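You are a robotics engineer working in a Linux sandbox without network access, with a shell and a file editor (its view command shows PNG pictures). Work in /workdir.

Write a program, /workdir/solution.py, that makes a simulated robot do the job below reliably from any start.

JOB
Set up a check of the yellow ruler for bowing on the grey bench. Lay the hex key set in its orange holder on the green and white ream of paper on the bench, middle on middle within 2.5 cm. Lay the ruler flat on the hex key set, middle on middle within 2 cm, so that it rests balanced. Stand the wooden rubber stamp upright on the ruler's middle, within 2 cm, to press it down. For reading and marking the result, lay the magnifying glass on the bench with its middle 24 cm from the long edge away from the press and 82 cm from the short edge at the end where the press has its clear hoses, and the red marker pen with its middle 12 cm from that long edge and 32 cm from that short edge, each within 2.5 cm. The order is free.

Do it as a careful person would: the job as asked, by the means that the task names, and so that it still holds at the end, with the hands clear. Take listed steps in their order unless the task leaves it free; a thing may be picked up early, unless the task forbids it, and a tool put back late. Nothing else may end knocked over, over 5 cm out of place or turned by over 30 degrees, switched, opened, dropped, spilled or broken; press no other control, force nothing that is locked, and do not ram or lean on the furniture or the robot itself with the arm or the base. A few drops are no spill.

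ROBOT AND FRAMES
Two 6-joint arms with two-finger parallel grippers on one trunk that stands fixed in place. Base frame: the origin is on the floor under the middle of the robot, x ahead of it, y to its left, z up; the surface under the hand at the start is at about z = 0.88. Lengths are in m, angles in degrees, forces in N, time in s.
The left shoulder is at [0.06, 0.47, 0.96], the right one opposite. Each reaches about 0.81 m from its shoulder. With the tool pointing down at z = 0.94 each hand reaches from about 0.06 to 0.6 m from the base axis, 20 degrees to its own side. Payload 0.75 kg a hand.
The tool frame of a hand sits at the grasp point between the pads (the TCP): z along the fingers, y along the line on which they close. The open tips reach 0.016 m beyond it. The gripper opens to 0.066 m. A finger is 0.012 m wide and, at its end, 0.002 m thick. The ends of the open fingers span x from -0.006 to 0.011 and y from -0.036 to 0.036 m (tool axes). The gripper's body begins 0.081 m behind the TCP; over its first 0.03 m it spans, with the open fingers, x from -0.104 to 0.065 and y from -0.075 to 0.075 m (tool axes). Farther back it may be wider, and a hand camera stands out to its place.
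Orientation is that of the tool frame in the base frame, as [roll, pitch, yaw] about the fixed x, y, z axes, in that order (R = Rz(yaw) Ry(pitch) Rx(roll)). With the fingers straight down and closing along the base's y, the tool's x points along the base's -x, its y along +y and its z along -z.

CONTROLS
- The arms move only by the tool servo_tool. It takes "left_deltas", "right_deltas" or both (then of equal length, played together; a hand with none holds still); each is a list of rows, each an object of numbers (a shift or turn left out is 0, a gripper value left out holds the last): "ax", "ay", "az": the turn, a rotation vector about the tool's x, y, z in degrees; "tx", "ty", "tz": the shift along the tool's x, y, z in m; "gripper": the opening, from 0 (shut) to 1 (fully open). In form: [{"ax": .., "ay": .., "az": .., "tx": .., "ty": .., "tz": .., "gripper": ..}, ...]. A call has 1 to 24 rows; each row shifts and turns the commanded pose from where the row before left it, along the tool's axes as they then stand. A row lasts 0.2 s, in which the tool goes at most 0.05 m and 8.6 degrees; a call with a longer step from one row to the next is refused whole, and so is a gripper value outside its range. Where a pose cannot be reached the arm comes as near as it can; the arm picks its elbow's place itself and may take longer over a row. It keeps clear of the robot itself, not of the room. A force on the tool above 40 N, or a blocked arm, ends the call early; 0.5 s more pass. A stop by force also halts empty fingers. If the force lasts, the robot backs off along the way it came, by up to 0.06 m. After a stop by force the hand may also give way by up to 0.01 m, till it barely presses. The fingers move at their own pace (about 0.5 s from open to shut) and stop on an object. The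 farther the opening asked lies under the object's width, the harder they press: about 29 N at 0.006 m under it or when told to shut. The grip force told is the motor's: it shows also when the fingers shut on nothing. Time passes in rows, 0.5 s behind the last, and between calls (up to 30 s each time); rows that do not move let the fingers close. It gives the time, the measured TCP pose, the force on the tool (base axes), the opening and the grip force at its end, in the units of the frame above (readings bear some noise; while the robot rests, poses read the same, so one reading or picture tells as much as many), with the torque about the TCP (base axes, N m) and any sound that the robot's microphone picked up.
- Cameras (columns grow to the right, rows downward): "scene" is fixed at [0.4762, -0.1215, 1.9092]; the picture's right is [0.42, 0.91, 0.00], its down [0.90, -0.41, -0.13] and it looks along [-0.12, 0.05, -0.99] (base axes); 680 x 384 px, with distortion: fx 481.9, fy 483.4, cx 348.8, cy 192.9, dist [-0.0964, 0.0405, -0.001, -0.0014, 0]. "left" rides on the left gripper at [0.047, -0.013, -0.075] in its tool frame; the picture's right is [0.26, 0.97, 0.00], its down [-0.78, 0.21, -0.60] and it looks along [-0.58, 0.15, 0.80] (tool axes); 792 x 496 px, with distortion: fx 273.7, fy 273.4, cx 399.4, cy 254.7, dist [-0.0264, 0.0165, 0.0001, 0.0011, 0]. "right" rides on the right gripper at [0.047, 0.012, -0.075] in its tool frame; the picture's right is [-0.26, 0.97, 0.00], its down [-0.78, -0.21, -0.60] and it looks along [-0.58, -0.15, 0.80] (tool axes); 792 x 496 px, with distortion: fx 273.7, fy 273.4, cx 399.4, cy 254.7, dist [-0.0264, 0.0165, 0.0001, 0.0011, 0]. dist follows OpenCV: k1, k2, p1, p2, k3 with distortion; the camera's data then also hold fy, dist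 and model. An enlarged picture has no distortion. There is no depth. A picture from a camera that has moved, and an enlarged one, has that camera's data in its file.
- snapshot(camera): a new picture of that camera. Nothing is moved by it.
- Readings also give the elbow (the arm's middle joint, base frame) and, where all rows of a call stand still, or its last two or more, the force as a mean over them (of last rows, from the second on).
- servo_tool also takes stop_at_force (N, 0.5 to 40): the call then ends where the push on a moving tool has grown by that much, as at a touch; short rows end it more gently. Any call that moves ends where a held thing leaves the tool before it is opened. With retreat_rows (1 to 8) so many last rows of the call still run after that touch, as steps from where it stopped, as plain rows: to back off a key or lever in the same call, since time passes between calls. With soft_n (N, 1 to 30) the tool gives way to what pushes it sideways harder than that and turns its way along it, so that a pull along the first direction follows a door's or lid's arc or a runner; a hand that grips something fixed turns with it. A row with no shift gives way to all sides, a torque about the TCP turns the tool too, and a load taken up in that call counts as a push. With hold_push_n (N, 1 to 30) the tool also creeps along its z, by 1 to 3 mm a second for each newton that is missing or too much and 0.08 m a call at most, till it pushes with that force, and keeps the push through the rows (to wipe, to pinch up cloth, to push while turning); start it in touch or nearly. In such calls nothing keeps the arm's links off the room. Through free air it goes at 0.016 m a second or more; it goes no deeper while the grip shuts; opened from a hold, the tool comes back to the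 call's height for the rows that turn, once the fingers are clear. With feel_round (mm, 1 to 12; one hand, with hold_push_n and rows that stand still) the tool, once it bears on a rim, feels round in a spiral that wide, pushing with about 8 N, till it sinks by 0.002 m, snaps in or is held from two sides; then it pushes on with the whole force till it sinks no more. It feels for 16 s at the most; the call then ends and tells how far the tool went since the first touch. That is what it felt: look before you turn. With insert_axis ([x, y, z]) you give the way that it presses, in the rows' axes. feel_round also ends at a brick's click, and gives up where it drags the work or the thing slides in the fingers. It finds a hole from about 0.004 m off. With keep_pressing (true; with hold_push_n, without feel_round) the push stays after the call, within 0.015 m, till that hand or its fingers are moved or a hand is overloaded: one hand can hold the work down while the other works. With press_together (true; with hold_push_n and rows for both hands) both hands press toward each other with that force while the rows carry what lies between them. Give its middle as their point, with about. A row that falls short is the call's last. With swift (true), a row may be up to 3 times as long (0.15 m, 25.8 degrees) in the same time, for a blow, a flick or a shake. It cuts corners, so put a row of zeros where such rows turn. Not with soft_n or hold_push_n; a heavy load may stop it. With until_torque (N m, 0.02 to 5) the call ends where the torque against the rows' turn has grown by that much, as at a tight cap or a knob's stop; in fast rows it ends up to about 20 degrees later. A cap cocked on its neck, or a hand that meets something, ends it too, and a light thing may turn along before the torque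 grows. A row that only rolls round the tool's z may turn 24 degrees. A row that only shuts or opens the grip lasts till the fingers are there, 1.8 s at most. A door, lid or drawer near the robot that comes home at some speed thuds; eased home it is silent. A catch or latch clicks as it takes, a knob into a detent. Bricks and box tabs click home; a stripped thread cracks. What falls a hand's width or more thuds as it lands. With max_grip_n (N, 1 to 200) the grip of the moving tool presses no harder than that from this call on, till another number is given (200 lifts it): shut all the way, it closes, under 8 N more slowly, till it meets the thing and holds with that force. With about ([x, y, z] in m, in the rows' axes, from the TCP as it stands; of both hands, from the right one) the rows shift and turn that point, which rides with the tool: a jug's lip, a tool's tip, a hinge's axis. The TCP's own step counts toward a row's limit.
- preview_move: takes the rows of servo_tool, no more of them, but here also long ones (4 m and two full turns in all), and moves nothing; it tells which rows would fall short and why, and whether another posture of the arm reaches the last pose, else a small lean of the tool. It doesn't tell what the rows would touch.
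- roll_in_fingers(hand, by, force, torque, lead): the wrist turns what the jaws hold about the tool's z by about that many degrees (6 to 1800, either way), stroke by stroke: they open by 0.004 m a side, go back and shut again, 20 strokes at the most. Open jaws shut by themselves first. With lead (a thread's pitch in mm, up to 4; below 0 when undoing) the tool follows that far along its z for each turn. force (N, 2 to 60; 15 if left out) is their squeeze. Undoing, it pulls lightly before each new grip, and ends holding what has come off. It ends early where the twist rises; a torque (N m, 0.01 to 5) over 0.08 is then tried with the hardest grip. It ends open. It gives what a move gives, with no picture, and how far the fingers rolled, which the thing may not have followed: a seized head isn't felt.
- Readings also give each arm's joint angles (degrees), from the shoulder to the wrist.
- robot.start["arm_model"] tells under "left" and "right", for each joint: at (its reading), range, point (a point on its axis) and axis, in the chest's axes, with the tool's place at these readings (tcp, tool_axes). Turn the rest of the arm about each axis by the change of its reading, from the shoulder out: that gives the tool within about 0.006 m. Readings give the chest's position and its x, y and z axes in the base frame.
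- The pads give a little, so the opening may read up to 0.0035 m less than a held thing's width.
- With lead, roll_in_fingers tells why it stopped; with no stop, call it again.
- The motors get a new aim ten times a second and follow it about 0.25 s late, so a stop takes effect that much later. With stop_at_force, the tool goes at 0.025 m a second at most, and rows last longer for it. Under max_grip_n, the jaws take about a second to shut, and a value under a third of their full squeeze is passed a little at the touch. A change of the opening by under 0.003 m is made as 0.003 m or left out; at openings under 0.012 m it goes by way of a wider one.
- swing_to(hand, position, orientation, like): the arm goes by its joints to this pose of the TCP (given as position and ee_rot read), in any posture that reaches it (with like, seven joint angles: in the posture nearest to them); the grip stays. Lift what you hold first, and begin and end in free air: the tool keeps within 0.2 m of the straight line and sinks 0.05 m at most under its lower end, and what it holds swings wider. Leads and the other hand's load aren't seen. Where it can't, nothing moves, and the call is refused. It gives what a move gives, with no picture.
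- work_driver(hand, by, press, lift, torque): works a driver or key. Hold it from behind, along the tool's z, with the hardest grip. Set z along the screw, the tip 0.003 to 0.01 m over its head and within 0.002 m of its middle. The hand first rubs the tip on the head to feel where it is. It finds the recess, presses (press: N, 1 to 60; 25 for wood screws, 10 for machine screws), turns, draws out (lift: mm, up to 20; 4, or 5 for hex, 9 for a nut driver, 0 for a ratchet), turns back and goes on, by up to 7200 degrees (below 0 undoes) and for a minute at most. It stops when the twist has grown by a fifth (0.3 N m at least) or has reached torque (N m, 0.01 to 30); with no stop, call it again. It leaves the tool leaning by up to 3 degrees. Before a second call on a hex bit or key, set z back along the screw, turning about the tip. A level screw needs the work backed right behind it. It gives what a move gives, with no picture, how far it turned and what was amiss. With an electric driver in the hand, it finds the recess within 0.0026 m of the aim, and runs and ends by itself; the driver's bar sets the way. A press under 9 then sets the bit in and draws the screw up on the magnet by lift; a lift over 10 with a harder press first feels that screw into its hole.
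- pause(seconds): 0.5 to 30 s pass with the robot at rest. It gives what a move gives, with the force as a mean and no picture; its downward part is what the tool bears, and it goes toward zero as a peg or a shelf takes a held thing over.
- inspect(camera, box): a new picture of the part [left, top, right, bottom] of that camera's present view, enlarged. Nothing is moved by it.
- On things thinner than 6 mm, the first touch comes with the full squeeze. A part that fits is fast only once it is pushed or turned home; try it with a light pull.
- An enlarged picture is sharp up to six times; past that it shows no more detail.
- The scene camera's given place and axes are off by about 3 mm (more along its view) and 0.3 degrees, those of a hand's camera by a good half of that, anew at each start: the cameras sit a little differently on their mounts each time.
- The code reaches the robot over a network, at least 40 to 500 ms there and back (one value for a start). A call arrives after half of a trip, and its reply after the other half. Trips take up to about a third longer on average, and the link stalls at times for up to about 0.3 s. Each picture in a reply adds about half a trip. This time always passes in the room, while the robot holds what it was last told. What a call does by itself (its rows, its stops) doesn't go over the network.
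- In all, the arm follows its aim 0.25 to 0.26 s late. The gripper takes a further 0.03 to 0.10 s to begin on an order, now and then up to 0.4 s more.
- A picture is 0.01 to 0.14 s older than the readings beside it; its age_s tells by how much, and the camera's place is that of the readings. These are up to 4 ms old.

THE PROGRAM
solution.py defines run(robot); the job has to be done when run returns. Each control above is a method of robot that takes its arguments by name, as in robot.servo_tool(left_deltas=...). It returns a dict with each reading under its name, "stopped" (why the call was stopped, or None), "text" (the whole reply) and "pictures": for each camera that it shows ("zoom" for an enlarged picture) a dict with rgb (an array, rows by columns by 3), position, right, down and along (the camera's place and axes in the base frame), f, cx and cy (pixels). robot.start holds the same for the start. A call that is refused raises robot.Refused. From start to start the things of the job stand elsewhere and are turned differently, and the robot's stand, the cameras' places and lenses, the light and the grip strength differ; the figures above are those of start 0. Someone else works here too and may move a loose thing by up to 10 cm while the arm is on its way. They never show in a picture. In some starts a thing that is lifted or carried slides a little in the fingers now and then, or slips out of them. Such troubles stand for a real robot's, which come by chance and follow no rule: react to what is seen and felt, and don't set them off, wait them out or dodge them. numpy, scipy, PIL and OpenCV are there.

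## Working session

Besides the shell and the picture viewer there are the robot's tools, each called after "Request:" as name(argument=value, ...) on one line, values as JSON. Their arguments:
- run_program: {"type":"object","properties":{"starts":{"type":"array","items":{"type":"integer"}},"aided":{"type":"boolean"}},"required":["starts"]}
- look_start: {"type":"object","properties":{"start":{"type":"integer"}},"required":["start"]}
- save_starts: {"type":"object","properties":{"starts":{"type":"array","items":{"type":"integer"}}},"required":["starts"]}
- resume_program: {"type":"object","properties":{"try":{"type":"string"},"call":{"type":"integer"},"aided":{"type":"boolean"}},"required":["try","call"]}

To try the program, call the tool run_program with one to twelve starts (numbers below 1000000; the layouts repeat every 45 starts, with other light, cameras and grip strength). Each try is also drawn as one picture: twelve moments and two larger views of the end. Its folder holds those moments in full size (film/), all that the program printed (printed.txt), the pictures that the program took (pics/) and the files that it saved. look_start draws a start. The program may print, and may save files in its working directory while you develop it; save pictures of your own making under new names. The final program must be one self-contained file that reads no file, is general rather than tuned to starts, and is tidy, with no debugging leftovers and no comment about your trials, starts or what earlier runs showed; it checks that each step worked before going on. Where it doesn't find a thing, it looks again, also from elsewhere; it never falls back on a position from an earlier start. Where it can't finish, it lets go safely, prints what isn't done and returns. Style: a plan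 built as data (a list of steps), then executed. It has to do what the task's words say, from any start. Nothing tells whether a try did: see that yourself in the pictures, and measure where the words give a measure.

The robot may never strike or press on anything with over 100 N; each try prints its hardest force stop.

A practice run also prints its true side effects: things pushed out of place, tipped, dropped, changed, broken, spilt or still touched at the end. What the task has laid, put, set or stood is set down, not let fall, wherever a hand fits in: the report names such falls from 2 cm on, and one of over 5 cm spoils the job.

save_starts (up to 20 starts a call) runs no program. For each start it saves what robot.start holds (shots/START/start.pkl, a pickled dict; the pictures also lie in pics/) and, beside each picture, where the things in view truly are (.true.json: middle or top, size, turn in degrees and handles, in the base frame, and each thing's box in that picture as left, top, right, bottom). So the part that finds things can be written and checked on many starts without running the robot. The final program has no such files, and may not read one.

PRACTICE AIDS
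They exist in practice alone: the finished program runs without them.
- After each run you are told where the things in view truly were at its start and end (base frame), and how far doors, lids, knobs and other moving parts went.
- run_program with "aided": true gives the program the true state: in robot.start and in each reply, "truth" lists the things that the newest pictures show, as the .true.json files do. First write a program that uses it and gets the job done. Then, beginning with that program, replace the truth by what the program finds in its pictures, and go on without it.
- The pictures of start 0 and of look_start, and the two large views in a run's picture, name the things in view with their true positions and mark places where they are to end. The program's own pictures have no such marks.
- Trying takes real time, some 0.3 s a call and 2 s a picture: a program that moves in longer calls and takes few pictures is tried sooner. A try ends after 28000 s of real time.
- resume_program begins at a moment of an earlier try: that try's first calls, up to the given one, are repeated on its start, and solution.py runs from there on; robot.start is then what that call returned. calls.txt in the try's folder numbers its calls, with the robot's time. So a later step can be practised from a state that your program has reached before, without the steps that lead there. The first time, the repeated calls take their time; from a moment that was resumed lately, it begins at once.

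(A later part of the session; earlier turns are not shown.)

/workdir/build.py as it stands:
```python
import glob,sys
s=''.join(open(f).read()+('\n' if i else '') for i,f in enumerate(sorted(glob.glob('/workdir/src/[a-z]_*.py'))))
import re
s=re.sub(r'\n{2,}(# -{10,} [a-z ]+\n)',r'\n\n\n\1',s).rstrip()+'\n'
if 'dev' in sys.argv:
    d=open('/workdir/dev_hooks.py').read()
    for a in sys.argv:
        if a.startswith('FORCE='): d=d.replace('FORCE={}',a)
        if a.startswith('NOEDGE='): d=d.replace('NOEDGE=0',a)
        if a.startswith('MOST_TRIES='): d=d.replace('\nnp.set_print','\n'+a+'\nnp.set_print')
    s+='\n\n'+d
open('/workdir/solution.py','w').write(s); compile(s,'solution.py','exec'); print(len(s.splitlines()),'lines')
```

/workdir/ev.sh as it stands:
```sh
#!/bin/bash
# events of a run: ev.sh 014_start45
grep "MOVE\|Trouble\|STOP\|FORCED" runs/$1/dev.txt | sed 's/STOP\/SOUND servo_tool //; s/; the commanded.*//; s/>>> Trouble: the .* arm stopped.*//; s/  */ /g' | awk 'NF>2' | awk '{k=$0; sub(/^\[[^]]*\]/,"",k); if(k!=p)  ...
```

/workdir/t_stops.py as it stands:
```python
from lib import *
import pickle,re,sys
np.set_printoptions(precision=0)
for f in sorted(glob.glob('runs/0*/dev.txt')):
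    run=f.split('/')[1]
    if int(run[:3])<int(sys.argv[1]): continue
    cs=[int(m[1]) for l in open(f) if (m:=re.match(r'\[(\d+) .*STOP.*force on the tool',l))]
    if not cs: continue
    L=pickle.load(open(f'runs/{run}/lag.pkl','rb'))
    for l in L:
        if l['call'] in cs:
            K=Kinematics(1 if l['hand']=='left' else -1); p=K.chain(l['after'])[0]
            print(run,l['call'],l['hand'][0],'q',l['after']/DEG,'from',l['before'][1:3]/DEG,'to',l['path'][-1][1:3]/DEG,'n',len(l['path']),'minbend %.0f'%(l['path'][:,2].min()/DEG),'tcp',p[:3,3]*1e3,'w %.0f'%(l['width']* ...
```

Request:
run_program(starts=[123,124,165,167,135,139])

```text
start 123: the program ran to its end; ended at 533 s after 376 calls; force stops 0; side effects: none; picture: runs/025_start123/film.png
truly, at the start (base frame, m): hex key set middle [0.436, 0.251, 0.894], turned -180.0 degrees; ream of paper middle [0.52, 0.04, 0.906], turned 180.0 degrees; ruler middle [0.475, -0.101, 0.881], turned -180.0 degrees; rubber stamp middle [0.619, -0.251, 0.919], turned -180.0 degrees; magnifying glass middle [0.428, -0.455, 0.889], turned -180.0 degrees; layout bench top [0.62, -0.28, 0.88], turned -180.0 degrees; marker pen middle [0.483, 0.454, 0.889], turned -180.0 degrees; blank blue card middle [0.67, 0.245, 0.88], its own corners [[0.57, 0.397, 0.88], [0.56, 0.1, 0.88], [0.77, 0.093, 0.88], [0.78, 0.39, 0.88]], 100% lying open
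truly, at the end (base frame, m): hex key set middle [0.521, 0.041, 0.946], turned 140.0 degrees; ream of paper middle [0.52, 0.04, 0.906], turned 180.0 degrees; ruler middle [0.521, 0.042, 0.962], turned -129.0 degrees; rubber stamp middle [0.524, 0.043, 1.002], turned -141.0 degrees; magnifying glass middle [0.504, -0.301, 0.889], turned -110.0 degrees; layout bench top [0.62, -0.28, 0.88], turned -180.0 degrees; marker pen middle [0.394, 0.197, 0.889], turned 170.0 degrees
truly, parts that move: air blast knob turns from -120 (shut) to 120 (open) degrees: 0 at the start, 0 to 0 on the way, 0 at the end; head stop knob turns from 0 (shut) to 270 (open) degrees: 0 at the start, 0 to 0 on the way, 0 at the end; start button slides from 0 (shut) to 4 (open) mm: -0 at the start, -0 to -0 on the way, -0 at the end; main switch turns from 0 (shut) to 90 (open) degrees: 90 at the start, 90 to 90 on the way, 90 at the end; temperature dial turns from -120 (shut) to 120 (open) degrees: 0 at the start, 0 to 0 on the way, 0 at the end
Trouble: dropped on purpose.
All is done.

start 124: the program ran to its end; ended at 656 s after 616 calls; force stops 0; side effects: none; picture: runs/025_start124/film.png
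truly, at the start (base frame, m): hex key set middle [0.433, 0.143, 0.894], turned -180.0 degrees; ream of paper middle [0.467, -0.106, 0.906], turned -4.0 degrees; ruler middle [0.371, -0.284, 0.881], turned -180.0 degrees; rubber stamp middle [0.394, -0.401, 0.919], turned -180.0 degrees; magnifying glass middle [0.346, -0.54, 0.889], turned -180.0 degrees; layout bench top [0.57, -0.38, 0.88], turned -180.0 degrees; marker pen middle [0.393, 0.28, 0.889], turned -180.0 degrees; finished work tray middle [0.615, -0.545, 0.895], turned -90.0 degrees; gold flower proof card middle [0.615, -0.545, 0.884], its own corners [[0.51, -0.397, 0.884], [0.51, -0.694, 0.884], [0.72, -0.694, 0.884], [0.72, -0.397, 0.884]], 100% lying open; blank blue card middle [0.62, 0.145, 0.88], its own corners [[0.52, 0.297, 0.88], [0.51, 0.0, 0.88], [0.72, -0.007, 0.88], [0.73, 0.29, 0.88]], 100% lying open; red foil roll middle [0.81, -0.38, 0.942], turned -80.0 degrees; silver foil roll middle [0.82, -0.47, 0.942], turned -100.0 degrees
truly, at the end (base frame, m): hex key set middle [0.466, -0.106, 0.946], turned 126.0 degrees; ream of paper middle [0.467, -0.106, 0.906], turned -4.0 degrees; ruler middle [0.466, -0.105, 0.961], turned -136.0 degrees; rubber stamp middle [0.468, -0.105, 1.002], turned -125.0 degrees; magnifying glass middle [0.455, -0.406, 0.889], turned -104.0 degrees; layout bench top [0.57, -0.38, 0.88], turned -180.0 degrees; marker pen middle [0.343, 0.099, 0.889], turned 126.0 degrees
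truly, parts that move: air blast knob turns from -120 (shut) to 120 (open) degrees: 0 at the start, 0 to 0 on the way, 0 at the end
Trouble: dropped on purpose.
Trouble: the rubber stamp is not where it was.
Trouble: something is in the right hand's way down.
Trouble: the ruler is not where it was.
All is done.

start 165: the program ran to its end; ended at 563 s after 467 calls; force stops 0; side effects: none; picture: runs/025_start165/film.png
truly, at the start (base frame, m): hex key set middle [0.503, 0.217, 0.894], turned 180.0 degrees; ream of paper middle [0.52, -0.01, 0.906], turned 180.0 degrees; ruler middle [0.367, -0.174, 0.881], turned 180.0 degrees; rubber stamp middle [0.6, -0.27, 0.919], turned 180.0 degrees; magnifying glass middle [0.42, -0.444, 0.889], turned 180.0 degrees; layout bench top [0.62, -0.33, 0.88], turned 180.0 degrees; marker pen middle [0.391, 0.369, 0.889], turned 180.0 degrees
truly, at the end (base frame, m): hex key set middle [0.523, -0.012, 0.946], turned 130.0 degrees; ream of paper middle [0.52, -0.01, 0.906], turned 180.0 degrees; ruler middle [0.523, -0.013, 0.962], turned -131.0 degrees; rubber stamp middle [0.523, -0.01, 1.002], turned -150.0 degrees; magnifying glass middle [0.509, -0.347, 0.889], turned 80.0 degrees; layout bench top [0.62, -0.33, 0.88], turned 180.0 degrees; marker pen middle [0.392, 0.152, 0.889], turned 170.0 degrees
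truly, parts that move: spray bottle trigger turns from 0 (shut) to 20 (open) degrees: -0 at the start, -0 to -0 on the way, -0 at the end; air blast knob turns from -120 (shut) to 120 (open) degrees: 0 at the start, 0 to 0 on the way, 0 at the end
Trouble: the ruler is not where it was.
Trouble: the right arm stopped in row 17 (right hand): the held thing left the tool; the c
Trouble: dropped on purpose.
All is done.

start 167: the program ran to its end; ended at 404 s after 404 calls; force stops 0; side effects: none; picture: runs/025_start167/film.png
truly, at the start (base frame, m): hex key set middle [0.398, 0.178, 0.894], turned -180.0 degrees; ream of paper middle [0.454, -0.037, 0.906], turned -3.0 degrees; ruler middle [0.314, -0.186, 0.881], turned -180.0 degrees; rubber stamp middle [0.455, -0.294, 0.919], turned -180.0 degrees; magnifying glass middle [0.379, -0.467, 0.889], turned -180.0 degrees; layout bench top [0.57, -0.33, 0.88], turned -180.0 degrees; marker pen middle [0.334, 0.27, 0.889], turned -180.0 degrees; blank blue card middle [0.62, 0.195, 0.88], its own corners [[0.52, 0.347, 0.88], [0.51, 0.05, 0.88], [0.72, 0.043, 0.88], [0.73, 0.34, 0.88]], 100% lying open
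truly, at the end (base frame, m): hex key set middle [0.454, -0.037, 0.946], turned 127.0 degrees; ream of paper middle [0.454, -0.037, 0.906], turned -3.0 degrees; ruler middle [0.457, -0.034, 0.962], turned -135.0 degrees; rubber stamp middle [0.456, -0.034, 1.002], turned -143.0 degrees; magnifying glass middle [0.456, -0.345, 0.889], turned -144.0 degrees; layout bench top [0.57, -0.33, 0.88], turned -180.0 degrees; marker pen middle [0.34, 0.155, 0.889], turned 127.0 degrees
truly, parts that move: air blast knob turns from -120 (shut) to 120 (open) degrees: 0 at the start, 0 to 0 on the way, 0 at the end
Trouble: dropped on purpose.
All is done.

start 135: the program ran to its end; ended at 606 s after 391 calls; force stops 0; side effects: none; picture: runs/025_start135/film.png
truly, at the start (base frame, m): hex key set middle [0.459, 0.183, 0.894], turned 180.0 degrees; ream of paper middle [0.52, 0.04, 0.906], turned 180.0 degrees; ruler middle [0.381, -0.101, 0.881], turned 180.0 degrees; rubber stamp middle [0.512, -0.202, 0.919], turned 180.0 degrees; magnifying glass middle [0.383, -0.42, 0.889], turned 180.0 degrees; layout bench top [0.62, -0.28, 0.88], turned 180.0 degrees; marker pen middle [0.46, 0.276, 0.889], turned 180.0 degrees
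truly, at the end (base frame, m): hex key set middle [0.516, 0.036, 0.946], turned 157.0 degrees; ream of paper middle [0.52, 0.04, 0.906], turned 180.0 degrees; ruler middle [0.515, 0.037, 0.962], turned -130.0 degrees; rubber stamp middle [0.519, 0.036, 1.002], turned -131.0 degrees; magnifying glass middle [0.506, -0.297, 0.889], turned -150.0 degrees; layout bench top [0.62, -0.28, 0.88], turned 180.0 degrees; marker pen middle [0.388, 0.206, 0.889], turned -140.0 degrees
truly, parts that move: air blast knob turns from -120 (shut) to 120 (open) degrees: 0 at the start, 0 to 0 on the way, 0 at the end
Trouble: the marker pen is not where it was.
Trouble: the left arm stopped in row 8 (left hand): the held thing left the tool; the comm
Trouble: dropped on purpose.
All is done.

start 139: the program ran to its end; ended at 403 s after 336 calls; force stops 0; side effects: none; picture: runs/025_start139/film.png
truly, at the start (base frame, m): hex key set middle [0.311, 0.083, 0.894], turned 180.0 degrees; ream of paper middle [0.47, -0.06, 0.906], turned 180.0 degrees; ruler middle [0.328, -0.204, 0.881], turned 180.0 degrees; rubber stamp middle [0.394, -0.253, 0.919], turned 180.0 degrees; magnifying glass middle [0.32, -0.472, 0.889], turned 180.0 degrees; layout bench top [0.57, -0.38, 0.88], turned 180.0 degrees; marker pen middle [0.397, 0.269, 0.889], turned 180.0 degrees; blank blue card middle [0.62, 0.145, 0.88], its own corners [[0.52, 0.297, 0.88], [0.51, 0.0, 0.88], [0.72, -0.007, 0.88], [0.73, 0.289, 0.88]], 100% lying open
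truly, at the end (base frame, m): hex key set middle [0.471, -0.06, 0.946], turned 130.0 degrees; ream of paper middle [0.47, -0.06, 0.906], turned 180.0 degrees; ruler middle [0.471, -0.06, 0.962], turned -131.0 degrees; rubber stamp middle [0.473, -0.06, 1.002], turned -150.0 degrees; magnifying glass middle [0.455, -0.401, 0.889], turned -140.0 degrees; layout bench top [0.57, -0.38, 0.88], turned 180.0 degrees; marker pen middle [0.342, 0.099, 0.889], turned -180.0 degrees
truly, parts that move: air blast knob turns from -120 (shut) to 120 (open) degrees: 0 at the start, 0 to 0 on the way, 0 at the end
Trouble: dropped on purpose.
All is done.
```

```bash
cd /workdir; cp -r src/* src_v5/; ./ev.sh 025_start124; grep -a "survey v" runs/025_start124/dev.txt | tail -8 | sed 's/rea:[^ ]* //; s/mar:[^ ]* //; s/mag:[^ ]* //'; python3 t_stops.py 23 | tail -3; python3 t_shift.py 23
```

```text
[17 t23] MOVE hex key set left cost 1.8 lean 45 up 1 roll 0 s -18 to [ 469.3 -102.8 946.5] yaw -54
[67 t82] MOVE marker pen left cost 0.0 lean 0 up 1 roll 0 s 2 to [344.1 100.3 889.2] yaw -54
[121 t146] MOVE ruler right cost 0.1 lean 15 up 1 roll 0 s 3 to [ 468. -104. 962.] yaw 46
[200 t213] MOVE rubber stamp right cost 0.2 lean 23 up 1 roll 0 s -0 to [ 468. -102.4 1002.5] yaw 36
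[224 t253] FORCED DROP rubber stamp 23 25 [ 474.8 -131.2 1032.3]
[226 t256] >>> Trouble: dropped on purpose.
[288 t317] MOVE rubber stamp right cost 0.4 lean 23 up 1 roll 0 s -0 to [ 467.9 -102.5 1002.5] yaw 66
[295 t326] >>> Trouble: the rubber stamp is not where it was.
[353 t385] MOVE rubber stamp right cost 0.2 lean 23 up 1 roll 0 s 0 to [ 467.8 -102.5 1002.5] yaw -134
[368 t401] >>> Trouble: something is in the right hand's way down.
[428 t458] MOVE ruler right cost 1.1 lean 23 up 1 roll 0 s 31 to [ 476. -118.5 962. ] yaw 66
[433 t468] >>> Trouble: the ruler is not where it was.
[480 t519] MOVE magnifying glass right cost 1.5 lean 7 up 1 roll 0 s 10 to [ 458.4 -400.2 889. ] yaw 76
[552 t584] MOVE rubber stamp right cost 5.6 lean 45 up 1 roll 0 s -1 to [ 468.4 -102.2 1002.5] yaw 56
[121 t146] survey v24  rul:0.374,-0.281,0.880,0 rub:0.397,-0.397,0.880,-0 hex:0.468,-0.104,0.932,-54 mar:0.345,0.100,0.880,-55
[200 t213] survey v36  rub:0.397,-0.397,0.880,-0 hex:0.469,-0.105,0.932,-54 rul:0.468,-0.102,0.961,44
[288 t317] survey v45  hex:0.469,-0.103,0.932,-52 rul:0.468,-0.102,0.961,44 rub:0.513,-0.171,0.932,124
[353 t385] survey v50  hex:0.469,-0.103,0.932,-52 rul:0.468,-0.102,0.961,44 rub:0.513,-0.171,0.932,-142
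[428 t458] survey v58  hex:0.476,-0.119,0.932,-57 rul:0.468,-0.102,0.961,44 rub:0.537,-0.173,0.932,-145
[480 t519] survey v63  hex:0.468,-0.104,0.932,-53 rul:0.468,-0.102,0.961,44 rub:0.536,-0.189,0.932,36RP[90.  0.]
[552 t584] survey v74  hex:0.468,-0.104,0.932,-53 rul:0.468,-0.102,0.961,44 rub:0.535,-0.188,0.932,37RP[90.  0.] mag:0.458,-0.401,0.880,76
[616 t651] survey v85  hex:0.469,-0.104,0.932,-53 rul:0.469,-0.102,0.961,44 rub:0.469,-0.102,0.963,56
mar 16 err median 2.7 90% 3.9 max 5.6
mag 17 err median 3.3 90% 4.5 max 8.1
     8.1 {} 024_start157 lean 23 up 1 roll 0 s 8
hex 19 err median 1.3 90% 3.1 max 4.9
     1.0 {'mag': 2.2} 023_start112 lean 38 up 1 roll 0 s 2
rul 20 err median 2.1 90% 3.4 max 4.0
     3.4 {'mag': 2.2} 023_start112 lean 38 up 1 roll 0 s -18
     3.1 {'hex': 3.0} 024_start122 lean 23 up 1 roll 0 s -44
rub 19 err median 2.1 90% 3.5 max 4.0
     0.4 {'mag': 3.0} 024_start120 lean 52 up 1 roll 0 s -3
```

```bash
cd /workdir; cat zz.py | head -20; python3 zz.py 025_start124:45 025_start124:50 025_start124:58 025_start124:63; python3 t_upd.py 025_start124:45 rub 2>&1 | tail -22; cp pics/m.jpg pics/m2.jpg;  python3 zz.py 025_start124:45 025_start124:50 025_start124:58 025_start124:63
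```

```text
import sys,glob,cv2,numpy as np,re
# zz.py run:call ... : the scene picture (enlarged round the ream) of the survey that ended at that call
from lib import *
ims=[]
for a in sys.argv[1:]:
    run,vn=a.split(':'); v,T,_=load_view(run,int(vn)); t=T.get(HEX,T[REAM]); c=v.project(t.pose[:3,3])[0].astype(int)*4
    im=draw(v,list(T.values()),3,4); ims.append(cv2.resize(im[max(0,c[1]-260):c[1]+260,max(0,c[0]-400):c[0]+400],(600,390)))
while len(ims)%2: ims.append(0*ims[0])
cv2.imwrite('pics/m.jpg',np.vstack([np.hstack(ims[i:i+2]) for i in range(0,len(ims),2)]))
    rub [ 459. -118.  979.] rpy [  90.    0. -130.] -> 0.37 [ 455. -119.  979.] rpy [  90.    0. -129.] 2796
    rub [430. -71. 948.] rpy [  90.    0. -130.] -> 0.07 [425. -70. 969.] rpy [ 2. 78. 46.] 2687
    rub [ 490. -133.  955.] rpy [-180.   73. -140.] -> 0.17 [ 498. -120.  980.] rpy [-89. -43.  26.] 2796
    rub [ 446. -153.  986.] rpy [180.  73.  20.] -> 0.29 [ 440. -149.  986.] rpy [180.  73.  16.] 2796
    rub [ 450. -159.  955.] rpy [180.  73.  20.] -> 0.17 [ 440. -148.  983.] rpy [-134.   73.   51.] 2796
    rub [446. -83. 986.] rpy [-180.   73. -160.] -> 0.04 [451. -83. 986.] rpy [ 180.   73. -158.] 2687
    rub [ 478. -137.  972.] rpy [ 0.  0. 40.] -> 0.17 [ 472. -132.  986.] rpy [180.  70. 135.] 2796
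    rub [ 458.  -77. 1002.] rpy [ 0.  0. 30.] -> 0.08 [ 464.  -67. 1002.] rpy [ 0.  0. 30.] 2687
    rub [ 418.  -99. 1002.] rpy [ 0.  0. 50.] -> 0.01 [436. -93. 984.] rpy [140.  74.  48.] 2687
    rub [ 421. -103.  972.] rpy [ 0.  0. 50.] -> 0.08 [438. -97. 984.] rpy [175. -69.  99.] 2687
    rub [ 496. -157.  948.] rpy [90.  0. 40.] -> 0.2 [ 492. -161.  948.] rpy [90.  0. 30.] 2796
    rub [ 459. -118.  979.] rpy [  90.    0. -130.] -> 0.37 [ 455. -119.  979.] rpy [  90.    0. -129.] 2796
    rub [430. -71. 948.] rpy [  90.    0. -130.] -> 0.06 [421. -78. 948.] rpy [  90.    0. -130.] 2687
    rub [ 490. -133.  955.] rpy [-180.   73. -140.] -> 0.14 [ 503. -132.  955.] rpy [-180.   73. -142.] 2796
    rub [ 446. -153.  986.] rpy [180.  73.  20.] -> 0.29 [ 440. -149.  986.] rpy [180.  73.  16.] 2796
    rub [ 450. -159.  955.] rpy [180.  73.  20.] -> 0.17 [ 440. -148.  983.] rpy [-134.   73.   51.] 2796
    rub [446. -83. 986.] rpy [-180.   73. -160.] -> 0.04 [451. -83. 986.] rpy [ 180.   73. -158.] 2687
rea [ 469. -103.  906.] rpy [  0.   0. 176.]
mag [ 349. -534.  889.] rpy [ 0.  0. -2.]
hex [ 470. -104.  946.] rpy [  0.   0. 128.]
mar [345. 100. 889.] rpy [  0.   0. -55.]
rul [ 468. -102.  962.] rpy [ 0.  0. 44.]
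```

View /workdir/pics/m.jpg

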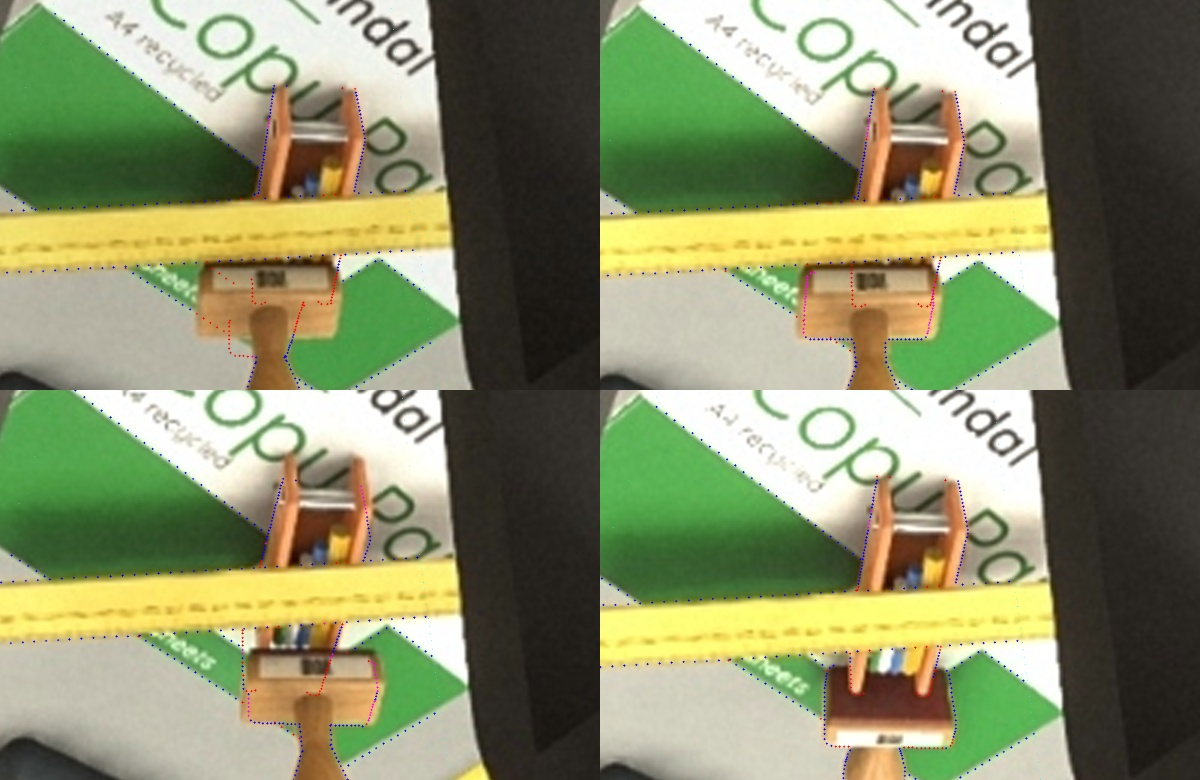

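```bash
cd /workdir; python3 build.py dev
```

```text
1924 lines
```

Request:
run_program(starts=[136,137,138,140,141,142,143,144,145,146,147,148])

```text
start 136: the program ran to its end; ended at 367 s after 338 calls; force stops 0; side effects: none; picture: runs/026_start136/film.png
truly, at the start (base frame, m): hex key set middle [0.353, 0.247, 0.894], turned -180.0 degrees; ream of paper middle [0.52, 0.04, 0.906], turned 180.0 degrees; ruler middle [0.373, -0.159, 0.881], turned -180.0 degrees; rubber stamp middle [0.44, -0.241, 0.919], turned -180.0 degrees; magnifying glass middle [0.375, -0.386, 0.889], turned -180.0 degrees; layout bench top [0.62, -0.28, 0.88], turned -180.0 degrees; marker pen middle [0.465, 0.388, 0.889], turned -180.0 degrees
truly, at the end (base frame, m): hex key set middle [0.52, 0.04, 0.946], turned 139.0 degrees; ream of paper middle [0.52, 0.04, 0.906], turned 180.0 degrees; ruler middle [0.519, 0.041, 0.962], turned -130.0 degrees; rubber stamp middle [0.519, 0.042, 1.002], turned 80.0 degrees; magnifying glass middle [0.504, -0.303, 0.889], turned -99.0 degrees; layout bench top [0.62, -0.28, 0.88], turned -180.0 degrees; marker pen middle [0.394, 0.198, 0.889], turned -180.0 degrees
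truly, parts that move: air blast knob turns from -120 (shut) to 120 (open) degrees: 0 at the start, 0 to 0 on the way, 0 at the end; spray bottle trigger turns from 0 (shut) to 20 (open) degrees: -0 at the start, -0 to -0 on the way, -0 at the end
Trouble: the right arm stopped in row 15 (right hand): the held thing left the tool; the c
All is done.

start 137: the program ran to its end; ended at 364 s after 300 calls; force stops 0; side effects: none; picture: runs/026_start137/film.png
truly, at the start (base frame, m): hex key set middle [0.441, 0.22, 0.894], turned 180.0 degrees; ream of paper middle [0.505, -0.04, 0.906], turned 171.0 degrees; ruler middle [0.366, -0.258, 0.881], turned 180.0 degrees; rubber stamp middle [0.532, -0.205, 0.919], turned 180.0 degrees; magnifying glass middle [0.367, -0.45, 0.889], turned 180.0 degrees; layout bench top [0.62, -0.33, 0.88], turned 180.0 degrees; marker pen middle [0.447, 0.316, 0.889], turned 180.0 degrees
truly, at the end (base frame, m): hex key set middle [0.504, -0.039, 0.946], turned 131.0 degrees; ream of paper middle [0.505, -0.04, 0.906], turned 171.0 degrees; ruler middle [0.503, -0.039, 0.962], turned -138.0 degrees; rubber stamp middle [0.503, -0.038, 1.002], turned -159.0 degrees; magnifying glass middle [0.504, -0.35, 0.889], turned -139.0 degrees; layout bench top [0.62, -0.33, 0.88], turned 180.0 degrees; marker pen middle [0.389, 0.152, 0.889], turned 142.0 degrees
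truly, parts that move: air blast knob turns from -120 (shut) to 120 (open) degrees: 0 at the start, 0 to 0 on the way, 0 at the end
All is done.

start 138: the program ran to its end; ended at 382 s after 309 calls; force stops 0; side effects: none; picture: runs/026_start138/film.png
truly, at the start (base frame, m): hex key set middle [0.492, 0.14, 0.894], turned 180.0 degrees; ream of paper middle [0.52, -0.06, 0.906], turned 180.0 degrees; ruler middle [0.39, -0.206, 0.881], turned 180.0 degrees; rubber stamp middle [0.381, -0.28, 0.919], turned 180.0 degrees; magnifying glass middle [0.436, -0.487, 0.889], turned 180.0 degrees; layout bench top [0.62, -0.38, 0.88], turned 180.0 degrees; marker pen middle [0.391, 0.341, 0.889], turned 180.0 degrees
truly, at the end (base frame, m): hex key set middle [0.521, -0.061, 0.946], turned 130.0 degrees; ream of paper middle [0.52, -0.06, 0.906], turned 180.0 degrees; ruler middle [0.519, -0.06, 0.962], turned -178.0 degrees; rubber stamp middle [0.518, -0.059, 1.002], turned 179.0 degrees; magnifying glass middle [0.508, -0.4, 0.889], turned -110.0 degrees; layout bench top [0.62, -0.38, 0.88], turned 180.0 degrees; marker pen middle [0.392, 0.099, 0.889], turned -180.0 degrees
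truly, parts that move: air blast knob turns from -120 (shut) to 120 (open) degrees: 0 at the start, 0 to 0 on the way, 0 at the end
All is done.

start 140: the program ran to its end; ended at 566 s after 425 calls; force stops 0; side effects: none; picture: runs/026_start140/film.png
truly, at the start (base frame, m): hex key set middle [0.303, 0.177, 0.894], turned -180.0 degrees; ream of paper middle [0.505, -0.049, 0.906], turned -180.0 degrees; ruler middle [0.318, -0.2, 0.881], turned -180.0 degrees; rubber stamp middle [0.478, -0.246, 0.919], turned -180.0 degrees; magnifying glass middle [0.377, -0.42, 0.889], turned -180.0 degrees; layout bench top [0.57, -0.38, 0.88], turned -180.0 degrees; marker pen middle [0.34, 0.323, 0.889], turned -180.0 degrees; blank blue card middle [0.62, 0.145, 0.88], its own corners [[0.52, 0.297, 0.88], [0.51, 0.0, 0.88], [0.72, -0.007, 0.88], [0.73, 0.29, 0.88]], 100% lying open
truly, at the end (base frame, m): hex key set middle [0.505, -0.047, 0.946], turned 130.0 degrees; ream of paper middle [0.505, -0.049, 0.906], turned -180.0 degrees; ruler middle [0.504, -0.049, 0.962], turned -140.0 degrees; rubber stamp middle [0.503, -0.048, 1.002], turned -150.0 degrees; magnifying glass middle [0.458, -0.397, 0.889], turned 80.0 degrees; layout bench top [0.57, -0.38, 0.88], turned -180.0 degrees; marker pen middle [0.342, 0.098, 0.889], turned 71.0 degrees
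truly, parts that move: air blast knob turns from -120 (shut) to 120 (open) degrees: 0 at the start, 0 to 0 on the way, 0 at the end
Trouble: the left arm stopped in row 13 (left hand): the held thing left the tool; the com
Trouble: the right arm stopped in row 6 (right hand): the held thing left the tool; the co
All is done.

start 141: the program ran to its end; ended at 326 s after 287 calls; force stops 0; side effects: none; picture: runs/026_start141/film.png
truly, at the start (base frame, m): hex key set middle [0.455, 0.26, 0.894], turned 180.0 degrees; ream of paper middle [0.47, 0.04, 0.906], turned 180.0 degrees; ruler middle [0.337, -0.15, 0.881], turned 180.0 degrees; rubber stamp middle [0.537, -0.17, 0.919], turned 180.0 degrees; magnifying glass middle [0.388, -0.296, 0.889], turned 180.0 degrees; layout bench top [0.57, -0.28, 0.88], turned 180.0 degrees; marker pen middle [0.338, 0.316, 0.889], turned 180.0 degrees; blank blue card middle [0.62, 0.245, 0.88], its own corners [[0.52, 0.397, 0.88], [0.51, 0.1, 0.88], [0.72, 0.093, 0.88], [0.73, 0.389, 0.88]], 100% lying open
truly, at the end (base frame, m): hex key set middle [0.47, 0.041, 0.946], turned 130.0 degrees; ream of paper middle [0.47, 0.04, 0.906], turned 180.0 degrees; ruler middle [0.47, 0.04, 0.962], turned -130.0 degrees; rubber stamp middle [0.472, 0.041, 1.002], turned -141.0 degrees; magnifying glass middle [0.458, -0.302, 0.889], turned 90.0 degrees; layout bench top [0.57, -0.28, 0.88], turned 180.0 degrees; marker pen middle [0.337, 0.199, 0.889], turned -180.0 degrees
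truly, parts that move: spray bottle trigger turns from 0 (shut) to 20 (open) degrees: -0 at the start, -0 to -0 on the way, -0 at the end; air blast knob turns from -120 (shut) to 120 (open) degrees: 0 at the start, 0 to 0 on the way, 0 at the end
All is done.

start 142: the program ran to its end; ended at 342 s after 301 calls; force stops 0; side effects: none; picture: runs/026_start142/film.png
truly, at the start (base frame, m): hex key set middle [0.444, 0.134, 0.894], turned 180.0 degrees; ream of paper middle [0.455, -0.03, 0.906], turned 178.0 degrees; ruler middle [0.329, -0.175, 0.881], turned 180.0 degrees; rubber stamp middle [0.468, -0.241, 0.919], turned 180.0 degrees; magnifying glass middle [0.367, -0.484, 0.889], turned 180.0 degrees; layout bench top [0.57, -0.33, 0.88], turned 180.0 degrees; marker pen middle [0.42, 0.29, 0.889], turned 180.0 degrees; blank blue card middle [0.62, 0.195, 0.88], its own corners [[0.52, 0.347, 0.88], [0.51, 0.05, 0.88], [0.72, 0.043, 0.88], [0.73, 0.339, 0.88]], 100% lying open; finished work tray middle [0.615, -0.495, 0.895], turned -90.0 degrees; gold flower proof card middle [0.615, -0.495, 0.884], its own corners [[0.51, -0.347, 0.884], [0.51, -0.644, 0.884], [0.72, -0.644, 0.884], [0.72, -0.347, 0.884]], 100% lying open
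truly, at the end (base frame, m): hex key set middle [0.457, -0.032, 0.946], turned 128.0 degrees; ream of paper middle [0.455, -0.03, 0.906], turned 178.0 degrees; ruler middle [0.457, -0.035, 0.962], turned -104.0 degrees; rubber stamp middle [0.456, -0.035, 1.002], turned -132.0 degrees; magnifying glass middle [0.455, -0.355, 0.889], turned -112.0 degrees; layout bench top [0.57, -0.33, 0.88], turned 180.0 degrees; marker pen middle [0.339, 0.151, 0.889], turned 138.0 degrees
truly, parts that move: air blast knob turns from -120 (shut) to 120 (open) degrees: 0 at the start, 0 to 0 on the way, 0 at the end
All is done.

start 143: the program ran to its end; ended at 352 s after 283 calls; force stops 0; side effects: none; picture: runs/026_start143/film.png
truly, at the start (base frame, m): hex key set middle [0.419, 0.21, 0.894], turned -180.0 degrees; ream of paper middle [0.52, 0.04, 0.906], turned 180.0 degrees; ruler middle [0.387, -0.153, 0.881], turned -180.0 degrees; rubber stamp middle [0.488, -0.241, 0.919], turned -180.0 degrees; magnifying glass middle [0.337, -0.441, 0.889], turned 180.0 degrees; layout bench top [0.62, -0.28, 0.88], turned -180.0 degrees; marker pen middle [0.404, 0.425, 0.889], turned -180.0 degrees; finished work tray middle [0.665, -0.445, 0.895], turned -90.0 degrees; gold flower proof card middle [0.665, -0.445, 0.884], its own corners [[0.56, -0.297, 0.884], [0.56, -0.594, 0.884], [0.77, -0.594, 0.884], [0.77, -0.297, 0.884]], 100% lying open
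truly, at the end (base frame, m): hex key set middle [0.52, 0.04, 0.946], turned 140.0 degrees; ream of paper middle [0.52, 0.04, 0.906], turned 180.0 degrees; ruler middle [0.521, 0.038, 0.962], turned -129.0 degrees; rubber stamp middle [0.523, 0.039, 1.002], turned -100.0 degrees; magnifying glass middle [0.504, -0.299, 0.889], turned -140.0 degrees; layout bench top [0.62, -0.28, 0.88], turned -180.0 degrees; marker pen middle [0.388, 0.199, 0.889], turned -180.0 degrees
truly, parts that move: air blast knob turns from -120 (shut) to 120 (open) degrees: 0 at the start, 0 to 0 on the way, 0 at the end
All is done.

start 144: the program ran to its end; ended at 456 s after 321 calls; force stops 0; side effects: none; picture: runs/026_start144/film.png
truly, at the start (base frame, m): hex key set middle [0.48, 0.141, 0.894], turned 180.0 degrees; ream of paper middle [0.52, -0.01, 0.906], turned 180.0 degrees; ruler middle [0.461, -0.218, 0.881], turned 180.0 degrees; rubber stamp middle [0.351, -0.376, 0.919], turned 180.0 degrees; magnifying glass middle [0.427, -0.458, 0.889], turned 180.0 degrees; layout bench top [0.62, -0.33, 0.88], turned 180.0 degrees; marker pen middle [0.442, 0.204, 0.889], turned 180.0 degrees; finished work tray middle [0.665, -0.495, 0.895], turned -90.0 degrees; gold flower proof card middle [0.665, -0.495, 0.884], its own corners [[0.56, -0.347, 0.884], [0.56, -0.644, 0.884], [0.77, -0.644, 0.884], [0.77, -0.347, 0.884]], 100% lying open
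truly, at the end (base frame, m): hex key set middle [0.514, -0.011, 0.946], turned 150.0 degrees; ream of paper middle [0.52, -0.01, 0.906], turned 180.0 degrees; ruler middle [0.514, -0.01, 0.962], turned -141.0 degrees; rubber stamp middle [0.514, -0.011, 1.002], turned -140.0 degrees; magnifying glass middle [0.503, -0.355, 0.889], turned -110.0 degrees; layout bench top [0.62, -0.33, 0.88], turned 180.0 degrees; marker pen middle [0.386, 0.153, 0.889], turned -139.0 degrees
truly, parts that move: air blast knob turns from -120 (shut) to 120 (open) degrees: 0 at the start, 0 to 0 on the way, 0 at the end
Trouble: the ruler is not where it was.
All is done.

start 145: the program ran to its end; ended at 671 s after 448 calls; force stops 0; side effects: none; picture: runs/026_start145/film.png
truly, at the start (base frame, m): hex key set middle [0.398, 0.314, 0.894], turned 180.0 degrees; ream of paper middle [0.422, 0.11, 0.906], turned -176.0 degrees; ruler middle [0.401, -0.05, 0.881], turned 180.0 degrees; rubber stamp middle [0.434, -0.279, 0.919], turned 180.0 degrees; magnifying glass middle [0.423, -0.411, 0.889], turned 180.0 degrees; layout bench top [0.62, -0.18, 0.88], turned 180.0 degrees; marker pen middle [0.379, 0.494, 0.889], turned 180.0 degrees; blank blue card middle [0.67, 0.345, 0.88], its own corners [[0.57, 0.497, 0.88], [0.56, 0.2, 0.88], [0.77, 0.193, 0.88], [0.78, 0.489, 0.88]], 100% lying open
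truly, at the end (base frame, m): hex key set middle [0.422, 0.109, 0.946], turned 94.0 degrees; ream of paper middle [0.422, 0.11, 0.906], turned -176.0 degrees; ruler middle [0.42, 0.108, 0.962], turned -16.0 degrees; rubber stamp middle [0.424, 0.11, 1.002], turned 164.0 degrees; magnifying glass middle [0.505, -0.198, 0.889], turned 84.0 degrees; layout bench top [0.62, -0.18, 0.88], turned 180.0 degrees; marker pen middle [0.392, 0.3, 0.889], turned 155.0 degrees
Trouble: the hex key set is not where it was.
Trouble: the left arm stopped in row 16 (left hand): the held thing left the tool; the com
All is done.

start 146: the program ran to its end; ended at 441 s after 321 calls; force stops 0; side effects: none; picture: runs/026_start146/film.png
truly, at the start (base frame, m): hex key set middle [0.425, 0.136, 0.894], turned 180.0 degrees; ream of paper middle [0.425, -0.027, 0.906], turned -171.0 degrees; ruler middle [0.351, -0.206, 0.881], turned 180.0 degrees; rubber stamp middle [0.317, -0.259, 0.919], turned 180.0 degrees; magnifying glass middle [0.333, -0.511, 0.889], turned 180.0 degrees; layout bench top [0.57, -0.33, 0.88], turned 180.0 degrees; marker pen middle [0.351, 0.225, 0.889], turned 180.0 degrees; blank blue card middle [0.62, 0.195, 0.88], its own corners [[0.52, 0.347, 0.88], [0.51, 0.05, 0.88], [0.72, 0.043, 0.88], [0.73, 0.339, 0.88]], 100% lying open; spray bottle trigger middle [0.82, 0.441, 1.105], turned to -0.0 degrees (shut 0.0, open 20.0); spray bottle middle [0.82, 0.405, 1.015], turned -90.0 degrees
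truly, at the end (base frame, m): hex key set middle [0.426, -0.028, 0.946], turned 129.0 degrees; ream of paper middle [0.425, -0.027, 0.906], turned -171.0 degrees; ruler middle [0.425, -0.031, 0.962], turned 49.0 degrees; rubber stamp middle [0.425, -0.032, 1.002], turned -142.0 degrees; magnifying glass middle [0.459, -0.351, 0.889], turned -111.0 degrees; layout bench top [0.57, -0.33, 0.88], turned 180.0 degrees; marker pen middle [0.343, 0.151, 0.889], turned 129.0 degrees
truly, parts that move: spray bottle trigger turns from 0 (shut) to 20 (open) degrees: -0 at the start, -0 to -0 on the way, -0 at the end; air blast knob turns from -120 (shut) to 120 (open) degrees: 0 at the start, 0 to 0 on the way, 0 at the end
All is done.

start 147: the program ran to its end; ended at 367 s after 323 calls; force stops 0; side effects: none; picture: runs/026_start147/film.png
truly, at the start (base frame, m): hex key set middle [0.417, 0.187, 0.894], turned -180.0 degrees; ream of paper middle [0.553, -0.032, 0.906], turned 114.0 degrees; ruler middle [0.314, -0.196, 0.881], turned -180.0 degrees; rubber stamp middle [0.437, -0.283, 0.919], turned -180.0 degrees; magnifying glass middle [0.378, -0.395, 0.889], turned -180.0 degrees; layout bench top [0.57, -0.33, 0.88], turned -180.0 degrees; marker pen middle [0.388, 0.229, 0.889], turned -180.0 degrees; finished work tray middle [0.615, -0.495, 0.895], turned -90.0 degrees; gold flower proof card middle [0.615, -0.495, 0.884], its own corners [[0.51, -0.347, 0.884], [0.51, -0.644, 0.884], [0.72, -0.644, 0.884], [0.72, -0.347, 0.884]], 100% lying open; blank blue card middle [0.62, 0.195, 0.88], its own corners [[0.52, 0.347, 0.88], [0.51, 0.05, 0.88], [0.72, 0.043, 0.88], [0.73, 0.34, 0.88]], 100% lying open; red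 foil roll middle [0.81, -0.33, 0.942], turned -80.0 degrees
truly, at the end (base frame, m): hex key set middle [0.551, -0.028, 0.946], turned 134.0 degrees; ream of paper middle [0.553, -0.032, 0.906], turned 114.0 degrees; ruler middle [0.549, -0.027, 0.962], turned -135.0 degrees; rubber stamp middle [0.549, -0.029, 1.002], turned 64.0 degrees; magnifying glass middle [0.457, -0.349, 0.889], turned 84.0 degrees; layout bench top [0.57, -0.33, 0.88], turned -180.0 degrees; marker pen middle [0.341, 0.151, 0.889], turned 134.0 degrees
truly, parts that move: air blast knob turns from -120 (shut) to 120 (open) degrees: 0 at the start, 0 to 0 on the way, 0 at the end
All is done.

start 148: the program ran to its end; ended at 575 s after 382 calls; force stops 0; side effects: ruler tipped; picture: runs/026_start148/film.png
truly, at the start (base frame, m): hex key set middle [0.277, 0.213, 0.894], turned 180.0 degrees; ream of paper middle [0.592, 0.097, 0.906], turned -178.0 degrees; ruler middle [0.321, -0.124, 0.881], turned 180.0 degrees; rubber stamp middle [0.364, -0.195, 0.919], turned 180.0 degrees; magnifying glass middle [0.376, -0.388, 0.889], turned 180.0 degrees; layout bench top [0.57, -0.23, 0.88], turned 180.0 degrees; marker pen middle [0.388, 0.388, 0.889], turned 180.0 degrees; finished work tray middle [0.615, -0.395, 0.895], turned -90.0 degrees; gold flower proof card middle [0.615, -0.395, 0.884], its own corners [[0.51, -0.247, 0.884], [0.51, -0.544, 0.884], [0.72, -0.544, 0.884], [0.72, -0.247, 0.884]], 100% lying open; blank blue card middle [0.62, 0.295, 0.88], its own corners [[0.52, 0.447, 0.88], [0.51, 0.15, 0.88], [0.72, 0.143, 0.88], [0.73, 0.439, 0.88]], 100% lying open
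truly, at the end (base frame, m): hex key set middle [0.594, 0.097, 0.946], turned 122.0 degrees; ream of paper middle [0.592, 0.097, 0.906], turned -178.0 degrees; ruler middle [0.592, 0.097, 0.962], turned -8.0 degrees; rubber stamp middle [0.593, 0.096, 1.002], turned -156.0 degrees; magnifying glass middle [0.452, -0.251, 0.889], turned -129.0 degrees; layout bench top [0.57, -0.23, 0.88], turned 180.0 degrees; marker pen middle [0.343, 0.247, 0.889], turned 142.0 degrees
truly, parts that move: air blast knob turns from -120 (shut) to 120 (open) degrees: 0 at the start, 0 to 0 on the way, 0 at the end; sheet gap knob turns from 0 (shut) to 180 (open) degrees: 0 at the start, 0 to 0 on the way, 0 at the end
Trouble: the left arm stopped in row 16 (left hand): the held thing left the tool; the com
All is done.
```

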